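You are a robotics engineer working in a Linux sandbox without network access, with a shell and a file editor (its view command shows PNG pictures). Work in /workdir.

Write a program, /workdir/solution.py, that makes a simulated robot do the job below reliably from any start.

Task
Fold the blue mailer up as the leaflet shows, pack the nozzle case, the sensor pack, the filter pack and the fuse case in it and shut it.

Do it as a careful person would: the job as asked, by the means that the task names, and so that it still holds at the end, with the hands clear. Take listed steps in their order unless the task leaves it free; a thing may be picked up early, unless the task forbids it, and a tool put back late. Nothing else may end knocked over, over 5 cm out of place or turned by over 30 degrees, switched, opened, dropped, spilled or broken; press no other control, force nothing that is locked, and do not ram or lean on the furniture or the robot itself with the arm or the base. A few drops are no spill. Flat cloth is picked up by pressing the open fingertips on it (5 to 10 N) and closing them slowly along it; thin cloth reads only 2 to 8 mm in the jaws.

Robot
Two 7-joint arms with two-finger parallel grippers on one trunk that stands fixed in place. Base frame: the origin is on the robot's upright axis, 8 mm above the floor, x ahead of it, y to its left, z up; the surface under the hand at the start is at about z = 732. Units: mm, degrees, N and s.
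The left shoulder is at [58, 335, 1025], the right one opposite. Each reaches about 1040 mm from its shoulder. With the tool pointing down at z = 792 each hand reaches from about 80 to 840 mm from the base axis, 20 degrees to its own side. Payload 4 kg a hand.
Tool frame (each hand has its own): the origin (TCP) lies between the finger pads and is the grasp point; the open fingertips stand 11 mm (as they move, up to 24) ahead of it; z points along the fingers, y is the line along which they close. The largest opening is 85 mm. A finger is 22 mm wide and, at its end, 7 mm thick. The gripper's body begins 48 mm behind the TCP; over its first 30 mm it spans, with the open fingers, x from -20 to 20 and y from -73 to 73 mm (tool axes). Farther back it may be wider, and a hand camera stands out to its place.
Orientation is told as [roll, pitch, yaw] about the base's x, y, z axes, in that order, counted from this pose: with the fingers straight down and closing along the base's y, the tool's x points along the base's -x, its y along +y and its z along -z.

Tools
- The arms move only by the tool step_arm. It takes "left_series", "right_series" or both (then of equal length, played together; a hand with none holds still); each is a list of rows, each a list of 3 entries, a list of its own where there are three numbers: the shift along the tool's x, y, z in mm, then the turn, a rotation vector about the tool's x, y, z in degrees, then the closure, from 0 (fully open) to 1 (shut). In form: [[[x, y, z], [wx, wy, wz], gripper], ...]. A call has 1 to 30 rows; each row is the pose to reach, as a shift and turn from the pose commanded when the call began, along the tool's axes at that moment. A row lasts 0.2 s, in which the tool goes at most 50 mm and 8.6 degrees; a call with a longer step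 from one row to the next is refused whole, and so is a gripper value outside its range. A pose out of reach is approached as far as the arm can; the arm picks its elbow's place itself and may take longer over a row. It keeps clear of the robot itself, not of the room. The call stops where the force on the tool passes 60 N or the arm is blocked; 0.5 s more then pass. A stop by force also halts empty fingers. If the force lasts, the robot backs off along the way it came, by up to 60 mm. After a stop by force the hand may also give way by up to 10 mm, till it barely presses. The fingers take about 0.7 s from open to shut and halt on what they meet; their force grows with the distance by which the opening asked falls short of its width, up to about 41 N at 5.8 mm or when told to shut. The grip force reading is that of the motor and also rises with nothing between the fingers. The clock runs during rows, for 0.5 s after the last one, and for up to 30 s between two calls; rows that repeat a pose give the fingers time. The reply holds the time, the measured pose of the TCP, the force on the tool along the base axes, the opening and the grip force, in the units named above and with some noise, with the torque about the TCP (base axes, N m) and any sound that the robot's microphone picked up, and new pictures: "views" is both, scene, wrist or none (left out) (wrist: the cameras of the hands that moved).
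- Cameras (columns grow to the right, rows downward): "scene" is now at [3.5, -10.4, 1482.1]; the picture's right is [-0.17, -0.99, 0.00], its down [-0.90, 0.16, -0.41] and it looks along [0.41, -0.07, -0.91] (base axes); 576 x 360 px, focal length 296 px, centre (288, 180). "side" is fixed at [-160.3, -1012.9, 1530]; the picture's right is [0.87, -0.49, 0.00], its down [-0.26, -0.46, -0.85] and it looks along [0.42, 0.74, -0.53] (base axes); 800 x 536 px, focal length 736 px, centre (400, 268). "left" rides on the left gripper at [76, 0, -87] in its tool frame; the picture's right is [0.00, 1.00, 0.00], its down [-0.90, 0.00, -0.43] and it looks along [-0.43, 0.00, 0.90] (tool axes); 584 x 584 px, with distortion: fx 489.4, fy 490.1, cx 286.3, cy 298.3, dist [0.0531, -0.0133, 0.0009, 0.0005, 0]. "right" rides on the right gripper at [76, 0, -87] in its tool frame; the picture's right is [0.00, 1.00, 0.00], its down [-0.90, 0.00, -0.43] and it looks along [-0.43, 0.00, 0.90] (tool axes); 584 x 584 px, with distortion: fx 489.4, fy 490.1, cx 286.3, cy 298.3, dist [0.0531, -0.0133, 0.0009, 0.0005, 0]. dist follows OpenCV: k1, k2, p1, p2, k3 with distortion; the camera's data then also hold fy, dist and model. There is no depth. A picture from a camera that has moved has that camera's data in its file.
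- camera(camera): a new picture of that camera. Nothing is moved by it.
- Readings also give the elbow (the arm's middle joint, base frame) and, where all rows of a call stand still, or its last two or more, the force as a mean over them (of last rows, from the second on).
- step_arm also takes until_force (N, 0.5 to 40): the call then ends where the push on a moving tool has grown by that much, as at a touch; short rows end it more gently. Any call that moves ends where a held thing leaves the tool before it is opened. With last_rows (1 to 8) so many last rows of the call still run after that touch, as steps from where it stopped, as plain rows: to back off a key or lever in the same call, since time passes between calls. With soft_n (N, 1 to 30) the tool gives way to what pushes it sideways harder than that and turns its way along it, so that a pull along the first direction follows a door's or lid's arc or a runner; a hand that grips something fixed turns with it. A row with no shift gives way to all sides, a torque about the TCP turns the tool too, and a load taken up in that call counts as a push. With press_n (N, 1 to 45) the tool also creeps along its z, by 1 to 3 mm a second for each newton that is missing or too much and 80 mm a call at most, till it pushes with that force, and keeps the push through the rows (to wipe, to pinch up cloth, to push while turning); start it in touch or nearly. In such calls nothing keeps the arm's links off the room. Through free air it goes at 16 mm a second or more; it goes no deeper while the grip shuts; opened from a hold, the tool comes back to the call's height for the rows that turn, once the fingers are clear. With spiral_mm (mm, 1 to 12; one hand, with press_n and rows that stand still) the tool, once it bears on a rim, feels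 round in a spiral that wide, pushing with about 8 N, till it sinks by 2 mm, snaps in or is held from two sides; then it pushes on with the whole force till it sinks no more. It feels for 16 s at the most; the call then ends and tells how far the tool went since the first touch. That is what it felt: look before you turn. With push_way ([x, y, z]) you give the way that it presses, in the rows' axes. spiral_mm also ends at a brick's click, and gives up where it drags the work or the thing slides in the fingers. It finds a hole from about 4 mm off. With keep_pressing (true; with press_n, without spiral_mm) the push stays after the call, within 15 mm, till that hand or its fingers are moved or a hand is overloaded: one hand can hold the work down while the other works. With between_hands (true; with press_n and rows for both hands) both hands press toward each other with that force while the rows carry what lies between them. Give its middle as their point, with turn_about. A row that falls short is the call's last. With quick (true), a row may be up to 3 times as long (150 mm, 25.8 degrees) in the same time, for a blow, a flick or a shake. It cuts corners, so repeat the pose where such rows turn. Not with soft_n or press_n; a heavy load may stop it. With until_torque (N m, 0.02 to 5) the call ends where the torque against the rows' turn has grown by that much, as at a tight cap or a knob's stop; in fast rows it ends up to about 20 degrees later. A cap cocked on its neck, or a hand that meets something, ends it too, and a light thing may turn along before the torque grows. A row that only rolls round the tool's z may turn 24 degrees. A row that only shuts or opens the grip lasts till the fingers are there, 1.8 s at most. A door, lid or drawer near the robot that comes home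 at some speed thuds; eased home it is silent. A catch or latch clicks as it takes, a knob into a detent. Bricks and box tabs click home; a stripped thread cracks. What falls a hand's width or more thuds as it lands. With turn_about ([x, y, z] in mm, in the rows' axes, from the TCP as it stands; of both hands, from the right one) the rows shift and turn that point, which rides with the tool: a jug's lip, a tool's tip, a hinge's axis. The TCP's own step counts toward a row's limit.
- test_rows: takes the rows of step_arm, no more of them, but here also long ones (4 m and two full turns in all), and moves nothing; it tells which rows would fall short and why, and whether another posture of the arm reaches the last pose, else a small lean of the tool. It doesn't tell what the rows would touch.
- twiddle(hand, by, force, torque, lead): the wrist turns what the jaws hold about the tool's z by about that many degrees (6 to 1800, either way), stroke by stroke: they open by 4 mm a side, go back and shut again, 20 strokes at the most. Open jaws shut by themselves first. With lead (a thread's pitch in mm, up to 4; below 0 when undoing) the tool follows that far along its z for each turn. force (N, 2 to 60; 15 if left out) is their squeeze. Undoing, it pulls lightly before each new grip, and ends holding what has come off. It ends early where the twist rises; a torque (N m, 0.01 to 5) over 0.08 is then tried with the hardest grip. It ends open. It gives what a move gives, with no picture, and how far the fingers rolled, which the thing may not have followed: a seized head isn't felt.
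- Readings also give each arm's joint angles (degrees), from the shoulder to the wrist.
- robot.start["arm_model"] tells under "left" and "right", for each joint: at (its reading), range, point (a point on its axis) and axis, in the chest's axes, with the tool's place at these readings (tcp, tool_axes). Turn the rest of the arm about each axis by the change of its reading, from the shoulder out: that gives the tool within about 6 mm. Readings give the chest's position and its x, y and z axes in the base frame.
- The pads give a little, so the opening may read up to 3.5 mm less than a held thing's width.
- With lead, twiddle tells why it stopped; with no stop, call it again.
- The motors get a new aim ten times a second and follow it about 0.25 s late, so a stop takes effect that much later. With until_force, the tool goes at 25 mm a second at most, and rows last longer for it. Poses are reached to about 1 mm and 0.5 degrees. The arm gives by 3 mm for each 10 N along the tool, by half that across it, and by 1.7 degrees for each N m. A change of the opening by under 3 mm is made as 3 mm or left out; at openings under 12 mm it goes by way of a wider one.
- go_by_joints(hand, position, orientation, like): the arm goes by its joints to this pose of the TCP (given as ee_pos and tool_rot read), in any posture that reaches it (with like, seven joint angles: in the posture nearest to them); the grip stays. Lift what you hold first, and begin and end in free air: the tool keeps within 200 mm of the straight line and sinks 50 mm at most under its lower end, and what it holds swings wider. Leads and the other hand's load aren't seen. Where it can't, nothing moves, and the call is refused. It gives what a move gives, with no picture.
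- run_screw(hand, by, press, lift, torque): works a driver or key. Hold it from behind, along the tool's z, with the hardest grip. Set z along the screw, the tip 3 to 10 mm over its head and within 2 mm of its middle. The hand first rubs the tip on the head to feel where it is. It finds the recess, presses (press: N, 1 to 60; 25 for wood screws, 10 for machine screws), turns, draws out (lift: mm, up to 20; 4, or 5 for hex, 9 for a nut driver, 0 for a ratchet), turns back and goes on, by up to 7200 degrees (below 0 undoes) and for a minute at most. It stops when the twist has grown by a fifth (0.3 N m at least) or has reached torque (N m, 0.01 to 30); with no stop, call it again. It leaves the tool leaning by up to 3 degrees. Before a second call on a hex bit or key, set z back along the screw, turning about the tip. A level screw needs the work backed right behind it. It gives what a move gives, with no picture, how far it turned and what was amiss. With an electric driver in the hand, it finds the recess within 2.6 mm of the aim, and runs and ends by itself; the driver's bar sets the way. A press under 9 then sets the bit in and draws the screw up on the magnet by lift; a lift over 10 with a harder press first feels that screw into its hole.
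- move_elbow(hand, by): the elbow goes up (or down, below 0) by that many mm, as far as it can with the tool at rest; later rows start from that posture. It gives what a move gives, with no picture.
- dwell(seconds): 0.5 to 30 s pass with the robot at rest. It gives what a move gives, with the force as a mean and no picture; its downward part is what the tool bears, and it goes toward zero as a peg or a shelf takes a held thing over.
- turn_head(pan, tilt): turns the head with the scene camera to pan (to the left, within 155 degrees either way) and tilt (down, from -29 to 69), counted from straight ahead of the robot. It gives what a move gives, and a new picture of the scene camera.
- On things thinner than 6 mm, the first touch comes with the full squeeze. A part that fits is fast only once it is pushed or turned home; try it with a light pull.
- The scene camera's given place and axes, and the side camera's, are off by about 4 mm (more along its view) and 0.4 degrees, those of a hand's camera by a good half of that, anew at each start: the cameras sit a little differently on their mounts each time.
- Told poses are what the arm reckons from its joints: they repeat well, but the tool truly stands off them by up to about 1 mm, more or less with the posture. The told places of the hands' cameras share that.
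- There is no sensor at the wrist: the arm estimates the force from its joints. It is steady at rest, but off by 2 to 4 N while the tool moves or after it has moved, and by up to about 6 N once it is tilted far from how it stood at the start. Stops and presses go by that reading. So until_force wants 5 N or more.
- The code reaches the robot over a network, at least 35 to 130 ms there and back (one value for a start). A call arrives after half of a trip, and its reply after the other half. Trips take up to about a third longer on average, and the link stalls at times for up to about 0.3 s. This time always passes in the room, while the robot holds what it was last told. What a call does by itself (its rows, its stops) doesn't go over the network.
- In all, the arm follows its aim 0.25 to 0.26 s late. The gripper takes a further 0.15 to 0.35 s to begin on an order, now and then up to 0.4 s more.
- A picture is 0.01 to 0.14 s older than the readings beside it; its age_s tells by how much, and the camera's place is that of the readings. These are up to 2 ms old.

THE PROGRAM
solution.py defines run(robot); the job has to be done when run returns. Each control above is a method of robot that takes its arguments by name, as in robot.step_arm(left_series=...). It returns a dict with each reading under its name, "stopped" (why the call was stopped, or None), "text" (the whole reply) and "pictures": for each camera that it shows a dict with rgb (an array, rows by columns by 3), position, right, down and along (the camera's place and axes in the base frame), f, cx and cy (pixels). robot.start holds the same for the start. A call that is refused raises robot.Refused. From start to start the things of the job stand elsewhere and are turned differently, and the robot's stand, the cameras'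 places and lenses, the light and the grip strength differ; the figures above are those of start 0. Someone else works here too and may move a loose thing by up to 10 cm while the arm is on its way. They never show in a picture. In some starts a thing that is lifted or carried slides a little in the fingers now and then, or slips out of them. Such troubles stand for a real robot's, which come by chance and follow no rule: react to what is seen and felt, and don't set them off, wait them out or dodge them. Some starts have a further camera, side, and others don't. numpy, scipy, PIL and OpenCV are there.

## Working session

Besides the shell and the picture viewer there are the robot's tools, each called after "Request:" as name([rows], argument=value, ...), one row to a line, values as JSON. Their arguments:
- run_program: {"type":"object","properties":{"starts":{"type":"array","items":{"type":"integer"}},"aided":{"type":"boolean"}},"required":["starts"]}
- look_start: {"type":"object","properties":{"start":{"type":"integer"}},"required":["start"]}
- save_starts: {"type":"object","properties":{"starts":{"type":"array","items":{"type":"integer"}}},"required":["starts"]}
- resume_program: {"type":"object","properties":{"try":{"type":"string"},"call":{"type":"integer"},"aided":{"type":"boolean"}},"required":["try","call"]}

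Start 0 reads:
clock: 0.0
left_ee_pos: [521.7, 283.6, 970.6]
left_tool_rot: [0.0, -0.2, 0.0]
left_wrist_force: [0.0, 0.0, 0.0]
left_ft_torque: [0.0, 0.0, 0.0]
left_grip_width: 85.2
left_grasp_force: 0.0
left_joint angles: [-17.5, 29.1, -35.8, 88.2, 17.9, 68.2, 158.5]
left_elbow: [250.2, 397.0, 1394.0]
right_ee_pos: [520.8, -156.2, 984.9]
right_tool_rot: [0.0, 0.0, -0.2]
right_wrist_force: [0.0, 0.0, 0.0]
right_ft_torque: [0.0, 0.0, 0.0]
right_grip_width: 85.2
right_grasp_force: 0.0
right_joint angles: [-3.2, 33.5, -40.4, 80.3, 21.8, 74.2, 141.3]
right_elbow: [288.0, -349.2, 1378.1]
chest position: [-0.1, 0.2, 1024.8]
chest axes: [[1.0, -0.0001, 0.0], [0.0001, 1.0, 0.0], [0.0, 0.0, 1.0]]
head pan, tilt: [-9.9, 65.6]
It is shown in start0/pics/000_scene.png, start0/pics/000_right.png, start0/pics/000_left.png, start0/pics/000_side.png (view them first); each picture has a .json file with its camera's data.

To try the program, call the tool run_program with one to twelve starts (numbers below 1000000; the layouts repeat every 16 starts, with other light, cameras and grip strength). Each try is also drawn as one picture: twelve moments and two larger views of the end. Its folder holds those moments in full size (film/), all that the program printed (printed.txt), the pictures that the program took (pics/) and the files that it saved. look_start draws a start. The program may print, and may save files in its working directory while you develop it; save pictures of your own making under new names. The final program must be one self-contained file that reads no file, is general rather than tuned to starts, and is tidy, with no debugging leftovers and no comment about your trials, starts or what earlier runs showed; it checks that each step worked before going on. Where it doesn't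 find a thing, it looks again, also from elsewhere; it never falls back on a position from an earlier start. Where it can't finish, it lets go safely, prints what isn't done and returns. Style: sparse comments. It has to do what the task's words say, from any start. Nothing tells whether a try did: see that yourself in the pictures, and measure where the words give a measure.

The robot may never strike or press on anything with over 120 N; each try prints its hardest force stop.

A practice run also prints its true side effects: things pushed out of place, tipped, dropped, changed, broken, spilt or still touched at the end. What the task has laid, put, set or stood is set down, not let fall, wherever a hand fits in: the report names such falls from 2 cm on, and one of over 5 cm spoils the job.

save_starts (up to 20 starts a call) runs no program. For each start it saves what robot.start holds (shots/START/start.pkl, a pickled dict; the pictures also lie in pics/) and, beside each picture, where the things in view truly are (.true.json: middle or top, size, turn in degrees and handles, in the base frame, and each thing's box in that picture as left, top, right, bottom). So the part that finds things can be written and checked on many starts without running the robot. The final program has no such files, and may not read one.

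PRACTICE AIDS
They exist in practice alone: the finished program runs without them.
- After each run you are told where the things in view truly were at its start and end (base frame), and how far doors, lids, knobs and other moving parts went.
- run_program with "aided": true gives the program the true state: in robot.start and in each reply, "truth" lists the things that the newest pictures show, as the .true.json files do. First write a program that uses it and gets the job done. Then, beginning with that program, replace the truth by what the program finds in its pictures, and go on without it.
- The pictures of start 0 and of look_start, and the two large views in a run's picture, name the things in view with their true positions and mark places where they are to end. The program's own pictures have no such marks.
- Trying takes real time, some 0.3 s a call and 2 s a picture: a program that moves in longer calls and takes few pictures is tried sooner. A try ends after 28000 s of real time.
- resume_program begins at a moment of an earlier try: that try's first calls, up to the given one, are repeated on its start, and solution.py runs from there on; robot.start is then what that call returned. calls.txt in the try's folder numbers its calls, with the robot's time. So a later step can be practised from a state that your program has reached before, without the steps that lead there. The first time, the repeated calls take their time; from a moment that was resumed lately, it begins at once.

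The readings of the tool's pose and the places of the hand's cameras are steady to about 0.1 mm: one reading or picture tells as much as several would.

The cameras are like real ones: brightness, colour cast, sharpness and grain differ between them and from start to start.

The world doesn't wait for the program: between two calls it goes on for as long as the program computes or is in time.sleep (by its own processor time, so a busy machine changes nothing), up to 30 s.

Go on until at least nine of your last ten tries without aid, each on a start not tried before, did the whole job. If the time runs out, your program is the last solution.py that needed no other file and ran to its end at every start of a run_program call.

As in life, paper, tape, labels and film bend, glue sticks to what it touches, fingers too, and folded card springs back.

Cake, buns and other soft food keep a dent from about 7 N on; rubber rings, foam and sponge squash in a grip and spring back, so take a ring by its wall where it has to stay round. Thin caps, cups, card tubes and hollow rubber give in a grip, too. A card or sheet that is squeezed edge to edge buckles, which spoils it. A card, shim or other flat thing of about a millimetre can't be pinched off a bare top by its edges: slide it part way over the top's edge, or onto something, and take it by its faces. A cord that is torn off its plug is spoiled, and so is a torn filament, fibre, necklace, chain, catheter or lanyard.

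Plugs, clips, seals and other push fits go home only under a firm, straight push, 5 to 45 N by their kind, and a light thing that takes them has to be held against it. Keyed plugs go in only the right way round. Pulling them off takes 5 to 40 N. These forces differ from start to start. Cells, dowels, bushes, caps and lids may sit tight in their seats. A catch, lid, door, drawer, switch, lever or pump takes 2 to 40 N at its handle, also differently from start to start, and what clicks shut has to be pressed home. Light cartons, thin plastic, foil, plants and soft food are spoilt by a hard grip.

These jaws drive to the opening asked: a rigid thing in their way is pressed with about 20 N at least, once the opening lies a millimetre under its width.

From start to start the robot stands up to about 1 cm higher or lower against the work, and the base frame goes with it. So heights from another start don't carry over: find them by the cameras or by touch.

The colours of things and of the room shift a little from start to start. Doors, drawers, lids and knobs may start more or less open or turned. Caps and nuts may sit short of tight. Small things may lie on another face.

```bash
cd /workdir; ls -laR . | head -60; nproc; free -g; python3 -c "import numpy, scipy, cv2, PIL; print(numpy.__version__, scipy.__version__, cv2.__version__, PIL.__version__)"; python3 --version
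```

```text
.:
total 16
drwxr-xr-x  4 agent agent 4096 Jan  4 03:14 .
drwxr-xr-x 22 root  root  4096 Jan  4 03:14 ..
drwxr-xr-x  2 agent agent 4096 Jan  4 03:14 pics
drwxr-xr-x  3 agent agent 4096 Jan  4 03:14 start0

./pics:
total 8
drwxr-xr-x 2 agent agent 4096 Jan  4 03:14 .
drwxr-xr-x 4 agent agent 4096 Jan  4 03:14 ..

./start0:
total 12
drwxr-xr-x 3 agent agent 4096 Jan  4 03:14 .
drwxr-xr-x 4 agent agent 4096 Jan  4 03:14 ..
drwxr-xr-x 2 agent agent 4096 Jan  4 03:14 pics

./start0/pics:
total 1808
drwxr-xr-x 2 agent agent   4096 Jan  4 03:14 .
drwxr-xr-x 3 agent agent   4096 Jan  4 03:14 ..
-rw-r--r-- 1 agent agent    272 Jan  1  1970 000_left.json
-rw-r--r-- 1 agent agent 363577 Jan  1  1970 000_left.png
-rw-r--r-- 1 agent agent    273 Jan  1  1970 000_right.json
-rw-r--r-- 1 agent agent 468093 Jan  1  1970 000_right.png
-rw-r--r-- 1 agent agent    194 Jan  1  1970 000_scene.json
-rw-r--r-- 1 agent agent 336763 Jan  1  1970 000_scene.png
-rw-r--r-- 1 agent agent    198 Jan  1  1970 000_side.json
-rw-r--r-- 1 agent agent 649555 Jan  1  1970 000_side.png
2
               total        used        free      shared  buff/cache   available
Mem:               3           0           3           0           0           3
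Swap:              0           0           0
2.3.5 1.16.1 4.12.0 12.3.0
Python 3.13.15
```

View /workdir/start0/pics/000_scene.png

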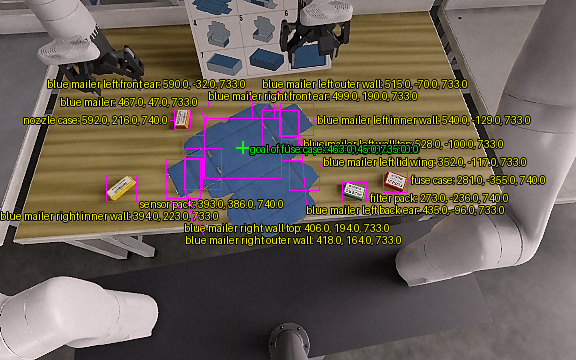

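View /workdir/start0/pics/000_right.png

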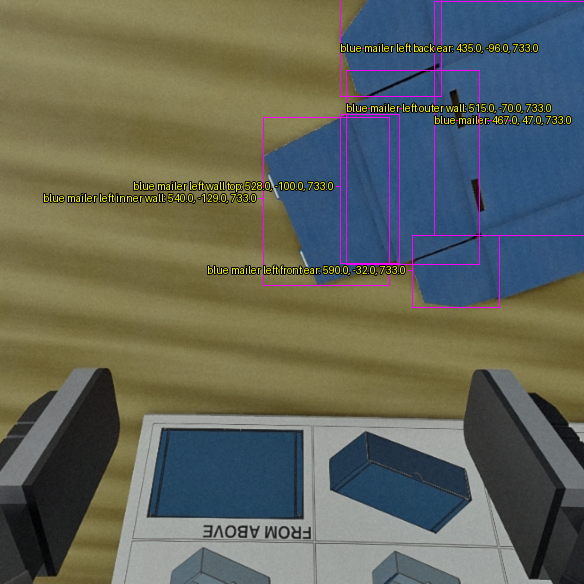

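View /workdir/start0/pics/000_left.png

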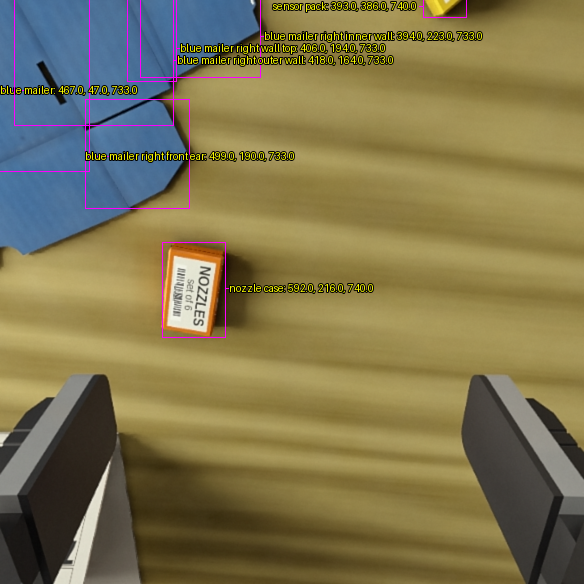

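View /workdir/start0/pics/000_side.png

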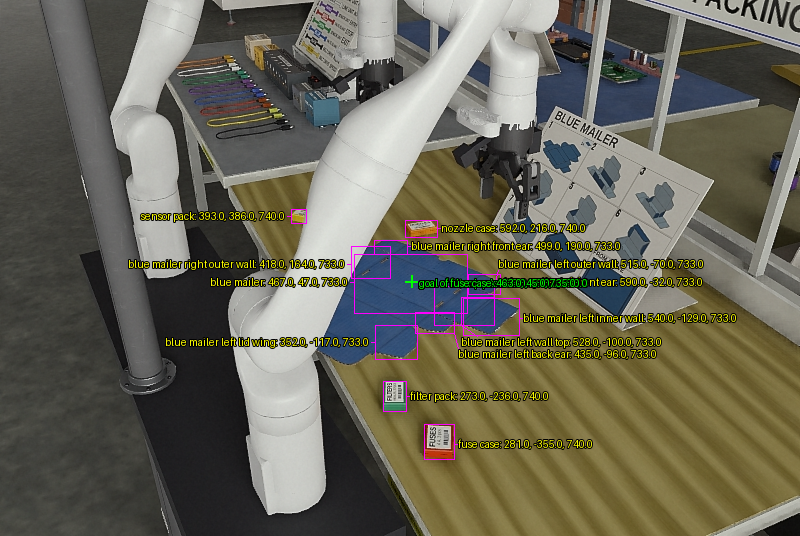

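Request:
save_starts(starts=[0,1,2,3,4,5,6,7,8,9,10,11,12,13,14,15])

```text
shots/0: start.pkl, pics/000_scene.true.json, pics/000_right.true.json, pics/000_left.true.json, pics/000_side.true.json
shots/1: start.pkl, pics/000_scene.true.json, pics/000_right.true.json, pics/000_left.true.json, pics/000_side.true.json
shots/2: start.pkl, pics/000_scene.true.json, pics/000_right.true.json, pics/000_left.true.json, pics/000_side.true.json
shots/3: start.pkl, pics/000_scene.true.json, pics/000_right.true.json, pics/000_left.true.json, pics/000_side.true.json
shots/4: start.pkl, pics/000_scene.true.json, pics/000_right.true.json, pics/000_left.true.json, pics/000_side.true.json
shots/5: start.pkl, pics/000_scene.true.json, pics/000_right.true.json, pics/000_left.true.json, pics/000_side.true.json
shots/6: start.pkl, pics/000_scene.true.json, pics/000_right.true.json, pics/000_left.true.json, pics/000_side.true.json
shots/7: start.pkl, pics/000_scene.true.json, pics/000_right.true.json, pics/000_left.true.json, pics/000_side.true.json
shots/8: start.pkl, pics/000_scene.true.json, pics/000_right.true.json, pics/000_left.true.json, pics/000_side.true.json
shots/9: start.pkl, pics/000_scene.true.json, pics/000_right.true.json, pics/000_left.true.json, pics/000_side.true.json
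shots/10: start.pkl, pics/000_scene.true.json, pics/000_right.true.json, pics/000_left.true.json, pics/000_side.true.json
shots/11: start.pkl, pics/000_scene.true.json, pics/000_right.true.json, pics/000_left.true.json, pics/000_side.true.json
shots/12: start.pkl, pics/000_scene.true.json, pics/000_right.true.json, pics/000_left.true.json, pics/000_side.true.json
shots/13: start.pkl, pics/000_scene.true.json, pics/000_right.true.json, pics/000_left.true.json, pics/000_side.true.json
shots/14: start.pkl, pics/000_scene.true.json, pics/000_right.true.json, pics/000_left.true.json, pics/000_side.true.json
shots/15: start.pkl, pics/000_scene.true.json, pics/000_right.true.json, pics/000_left.true.json, pics/000_side.true.json
```

```bash
cd /workdir; cat start0/pics/*.json; ls -R shots | head -40
```

```text
{"position": [445.1, 283.4, 1057.8], "right": [0.0015, 1.0, 0.0003], "down": [0.9013, -0.0015, 0.4332], "along": [0.4332, -0.0004, -0.9013], "f": 489.4, "cx": 286.3, "cy": 298.3, "fy": 490.1, "dist": [0.0531, -0.0133, 0.0009, 0.0005, 0], "model": "radial", "age_s": 0.016}{"position": [444.8, -157.1, 1072.0], "right": [0.0047, 1.0, 0.0004], "down": [0.9029, -0.0045, 0.4299], "along": [0.4299, -0.0017, -0.9029], "f": 489.4, "cx": 286.3, "cy": 298.3, "fy": 490.1, "dist": [0.0531, -0.0133, 0.0009, 0.0005, 0], "model": "radial", "age_s": 0.041}{"position": [3.5, -10.4, 1482.1], "right": [-0.1722, -0.9851, 0.0], "down": [-0.8971, 0.1568, -0.4131], "along": [0.4069, -0.0711, -0.9107], "f": 295.5, "cx": 288.0, "cy": 180.0, "age_s": 0.03}{"position": [-160.3, -1012.9, 1530.0], "right": [0.871, -0.4912, 0.0], "down": [-0.2592, -0.4596, -0.8495], "along": [0.4173, 0.7399, -0.5276], "f": 736.3, "cx": 400.0, "cy": 268.0, "age_s": 0.087}shots:
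0
1
10
11
12
13
14
15
2
3
4
5
6
7
8
9

shots/0:
pics
start.pkl

shots/0/pics:
000_left.json
000_left.png
000_left.true.json
000_right.json
000_right.png
000_right.true.json
000_scene.json
000_scene.png
000_scene.true.json
000_side.json
000_side.png
000_side.true.json

shots/1:
pics
start.pkl
```

```bash
cd /workdir; cat shots/0/pics/000_scene.true.json; echo; python3 -c "
import pickle
d=pickle.load(open('shots/0/start.pkl','rb'))
for k,v in d.items():
    if k=='pictures':
        for c,p in v.items(): print(c,{a:(b if a!='rgb' else b.shape) for a,b in p.items()})
    else: print(k,v)
"
```

```text
{"time_s": 0.0, "things": [{"name": "blue mailer", "centre": [467.0, 47.0, 733.0], "size": [196.0, 113.0, 3.0], "yaw": 112.0, "tilt": 0, "foot_top_z": [732.0, 735.0], "box": [204, 118, 281, 178]}, {"name": "nozzle case", "centre": [592.0, 216.0, 740.0], "size": [62.0, 36.0, 16.0], "yaw": -11.0, "tilt": 0, "foot_top_z": [732.0, 748.0], "box": [174, 109, 190, 129]}, {"name": "blue mailer inside", "top": [463.0, 45.0, 735.0], "size": [152.0, 86.0], "yaw": 112.0}, {"name": "sensor pack", "centre": [393.0, 386.0, 740.0], "size": [72.0, 28.0, 17.0], "yaw": 128.0, "tilt": 0, "foot_top_z": [732.0, 749.0], "box": [106, 175, 136, 201]}, {"name": "filter pack", "centre": [273.0, -236.0, 740.0], "size": [56.0, 36.0, 16.0], "yaw": 61.0, "tilt": 0, "foot_top_z": [732.0, 748.0], "box": [342, 182, 366, 201]}, {"name": "fuse case", "centre": [281.0, -355.0, 740.0], "size": [54.0, 42.0, 16.0], "yaw": 57.0, "tilt": 0, "foot_top_z": [732.0, 748.0], "box": [383, 171, 407, 192]}, {"name": "blue mailer left inner wall", "centre": [540.0, -129.0, 733.0], "handles": [[547.0, -147.0, 733.0]], "moves": "turns", "axis": [-0.92, -0.38, 0.0], "pivot": [529.0, -103.0, 733.0], "now": 0.0, "shut_open": [90.0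, 0.0], "box": [280, 103, 313, 135]}, {"name": "blue mailer right front ear", "centre": [499.0, 190.0, 733.0], "handles": [[487.0, 206.0, 733.0]], "moves": "turns", "axis": [0.92, 0.38, 0.0], "pivot": [510.0, 167.0, 733.0], "now": -0.0, "shut_open": [90.0, 0.0], "box": [183, 135, 204, 155]}, {"name": "blue mailer left wall top", "centre": [528.0, -100.0, 733.0], "moves": "turns", "axis": [-0.92, -0.38, 0.0], "pivot": [526.0, -97.0, 733.0], "now": 0.0, "shut_open": [90.0, 0.0], "box": [279, 110, 299, 136]}, {"name": "blue mailer left outer wall", "centre": [515.0, -70.0, 733.0], "moves": "turns", "axis": [-0.92, -0.38, 0.0], "pivot": [504.0, -44.0, 733.0], "now": -0.0, "shut_open": [90.0, 0.0], "box": [262, 110, 298, 146]}, {"name": "blue mailer left back ear", "centre": [435.0, -96.0, 733.0], "handles": [[446.0, -112.0, 733.0]], "moves": "turns", "axis": [-0.92, -0.38, 0.0], "pivot": [424.0, -73.0, 733.0], "now": 0.0, "shut_open": [90.0, 0.0], "box": [281, 139, 302, 160]}, {"name": "blue mailer right inner wall", "centre": [394.0, 223.0, 733.0], "handles": [[387.0, 241.0, 733.0]], "moves": "turns", "axis": [0.92, 0.38, 0.0], "pivot": [405.0, 197.0, 733.0], "now": 0.0, "shut_open": [90.0, 0.0], "box": [166, 159, 200, 198]}, {"name": "blue mailer right wall top", "centre": [406.0, 194.0, 733.0], "moves": "turns", "axis": [0.92, 0.38, 0.0], "pivot": [408.0, 191.0, 733.0], "now": 0.0, "shut_open": [90.0, 0.0], "box": [184, 158, 202, 189]}, {"name": "blue mailer right outer wall", "centre": [418.0, 164.0, 733.0], "moves": "turns", "axis": [0.92, 0.38, 0.0], "pivot": [429.0, 138.0, 733.0], "now": -0.0, "shut_open": [90.0, 0.0], "box": [185, 148, 221, 189]}, {"name": "blue mailer left front ear", "centre": [590.0, -32.0, 733.0], "handles": [[594.0, -51.0, 733.0]], "moves": "turns",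 "axis": [-0.92, -0.38, 0.0], "pivot": [582.0, -8.0, 733.0], "now": -0.0, "shut_open": [90.0, 0.0], "box": [252, 103, 274, 118]}, {"name": "blue mailer left lid wing", "centre": [352.0, -117.0, 733.0], "handles": [[348.0, -140.0, 733.0]], "moves": "turns", "axis": [-0.92, -0.38, 0.0], "pivot": [346.0, -97.0, 733.0], "now": 0.0, "shut_open": [90.0, 0.0], "box": [289, 161, 319, 190]}]}
stopped None
text clock: 0.0
left_ee_pos: [521.7, 283.6, 970.6]
left_tool_rot: [0.0, -0.2, 0.0]
left_wrist_force: [0.0, 0.0, 0.0]
left_ft_torque: [0.0, 0.0, 0.0]
left_grip_width: 85.2
left_grasp_force: 0.0
left_joint angles: [-17.5, 29.1, -35.8, 88.2, 17.9, 68.2, 158.5]
left_elbow: [250.2, 397.0, 1394.0]
right_ee_pos: [520.8, -156.2, 984.9]
right_tool_rot: [0.0, 0.0, -0.2]
right_wrist_force: [0.0, 0.0, 0.0]
right_ft_torque: [0.0, 0.0, 0.0]
right_grip_width: 85.2
right_grasp_force: 0.0
right_joint angles: [-3.2, 33.5, -40.4, 80.3, 21.8, 74.2, 141.3]
right_elbow: [288.0, -349.2, 1378.1]
chest position: [-0.1, 0.2, 1024.8]
chest axes: [[1.0, -0.0001, 0.0], [0.0001, 1.0, 0.0], [0.0, 0.0, 1.0]]
head pan, tilt: [-9.9, 65.6]
clock 0.0
left_ee_pos [521.7, 283.6, 970.6]
left_tool_rot [0.0, -0.2, 0.0]
left_wrist_force [0.0, 0.0, 0.0]
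left_ft_torque [0.0, 0.0, 0.0]
left_grip_width 85.2
left_grasp_force 0.0
left_joint angles [-17.5, 29.1, -35.8, 88.2, 17.9, 68.2, 158.5]
left_elbow [250.2, 397.0, 1394.0]
right_ee_pos [520.8, -156.2, 984.9]
right_tool_rot [0.0, 0.0, -0.2]
right_wrist_force [0.0, 0.0, 0.0]
right_ft_torque [0.0, 0.0, 0.0]
right_grip_width 85.2
right_grasp_force 0.0
right_joint angles [-3.2, 33.5, -40.4, 80.3, 21.8, 74.2, 141.3]
right_elbow [288.0, -349.2, 1378.1]
chest position [-0.1, 0.2, 1024.8]
chest axes [[1.0, -0.0001, 0.0], [0.0001, 1.0, 0.0], [0.0, 0.0, 1.0]]
head pan, tilt [-9.9, 65.6]
scene {'position': array([   3.5,  -10.4, 1482.1]), 'right': array([-0.1722, -0.9851,  0.    ]), 'down': array([-0.8971,  0.1568, -0.4131]), 'along': array([ 0.4069, -0.0711, -0.9107]), 'f': 295.5, 'cx': 288.0, 'cy': 180.0, 'age_s': 0.03, 'rgb': (360, 576, 3)}
right {'position': array([ 444.8, -157.1, 1072. ]), 'right': array([4.7e-03, 1.0e+00, 4.0e-04]), 'down': array([ 0.9029, -0.0045,  0.4299]), 'along': array([ 0.4299, -0.0017, -0.9029]), 'f': 489.4, 'cx': 286.3, 'cy': 298.3, 'fy': 490.1, 'dist': array([ 0.0531, -0.0133,  0.0009,  0.0005,  0.    ]), 'model': 'radial', 'age_s': 0.041, 'rgb': (584, 584, 3)}
left {'position': array([ 445.1,  283.4, 1057.8]), 'right': array([1.5e-03, 1.0e+00, 3.0e-04]), 'down': array([ 0.9013, -0.0015,  0.4332]), 'along': array([ 4.332e-01, -4.000e-04, -9.013e-01]), 'f': 489.4, 'cx': 286.3, 'cy': 298.3, 'fy': 490.1, 'dist': array([ 0.0531, -0.0133,  0.0009,  0.0005,  0.    ]), 'model': 'radial', 'age_s': 0.016, 'rgb': (584, 584, 3)}
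side {'position': array([ -160.3, -1012.9,  1530. ]), 'right': array([ 0.871 , -0.4912,  0.    ]), 'down': array([-0.2592, -0.4596, -0.8495]), 'along': array([ 0.4173,  0.7399, -0.5276]), 'f': 736.3, 'cx': 400.0, 'cy': 268.0, 'age_s': 0.087, 'rgb': (536, 800, 3)}
arm_model {'left': {'at': [-17.49, 29.14, -35.79, 88.25, 17.88, 68.25, 158.54], 'range': [[-175.0, 175.0], [-126.0, 126.0], [-175.0, 175.0], [2.0, 145.0], [-175.0, 175.0], [-117.0, 117.0], [-175.0, 175.0]], 'point': [[60.0, 330.0, -128.4], [58.4, 335.1, 0.0], [154.2, 372.0, 183.8], [250.3, 396.9, 369.3], [429.1, 320.0, 294.4], [520.7, 283.8, 255.4], [521.1, 283.6, 88.0]], 'axis': [[0.0, 0.0, -1.0], [-0.3005, 0.9538, 0.0], [0.4645, 0.1463, 0.8734], [0.2435, 0.9271, -0.2848], [0.8653, -0.3403, -0.3681], [0.3663, 0.9305, 0.0007], [0.0028, -0.0004, -1.0]], 'slides': [False, False, False, False, False, False, False], 'tcp': [521.5, 283.5, -54.1], 'tool_axes': [[-1.0, 0.0004, -0.0028], [0.0004, 1.0, -0.0004], [0.0028, -0.0004, -1.0]]}, 'right': {'at': [-3.15, 33.45, -40.4, 80.3, 21.79, 74.19, 141.32], 'range': [[-175.0, 175.0], [-126.0, 126.0], [-175.0, 175.0], [2.0, 145.0], [-175.0, 175.0], [-117.0, 117.0], [-175.0, 175.0]], 'point': [[60.0, -330.0, -128.4], [59.7, -335.4, 0.0], [175.2, -348.1, 175.5], [287.8, -349.5, 353.3], [441.6, -219.7, 298.7], [521.3, -156.2, 269.7], [521.0, -156.1, 102.3]], 'axis': [[0.0, 0.0, 1.0], [0.055, 0.9985, 0.0], [-0.5504, 0.0303, -0.8343], [-0.4981, 0.7901, 0.3573], [-0.7532, -0.5984, 0.2732], [-0.622, 0.783, 0.0002], [0.0007, 0.0003, 1.0]], 'slides': [False, False, False, False, False, False, False], 'tcp': [520.9, -156.1, -39.8], 'tool_axes': [[-1.0, 0.0038, 0.0007], [0.0038, 1.0, -0.0003], [-0.0007, -0.0003, -1.0]]}}
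```

```bash
cd /workdir; mkdir -p v; python3 -c "
import cv2, numpy as np
ims=[cv2.imread(f'shots/{i}/pics/000_scene.png') for i in range(16)]
print([i.shape for i in ims])
for k in range(2):
    rows=[np.hstack([cv2.resize(ims[k*8+r*2+c],(864,540)) for c in range(2)]) for r in range(4)]
    cv2.imwrite(f'v/scenes{k}.png',np.vstack(rows))
"
```

```text
[(360, 576, 3), (360, 576, 3), (360, 576, 3), (360, 576, 3), (360, 576, 3), (360, 576, 3), (360, 576, 3), (360, 576, 3), (360, 576, 3), (360, 576, 3), (360, 576, 3), (360, 576, 3), (360, 576, 3), (360, 576, 3), (360, 576, 3), (360, 576, 3)]
```

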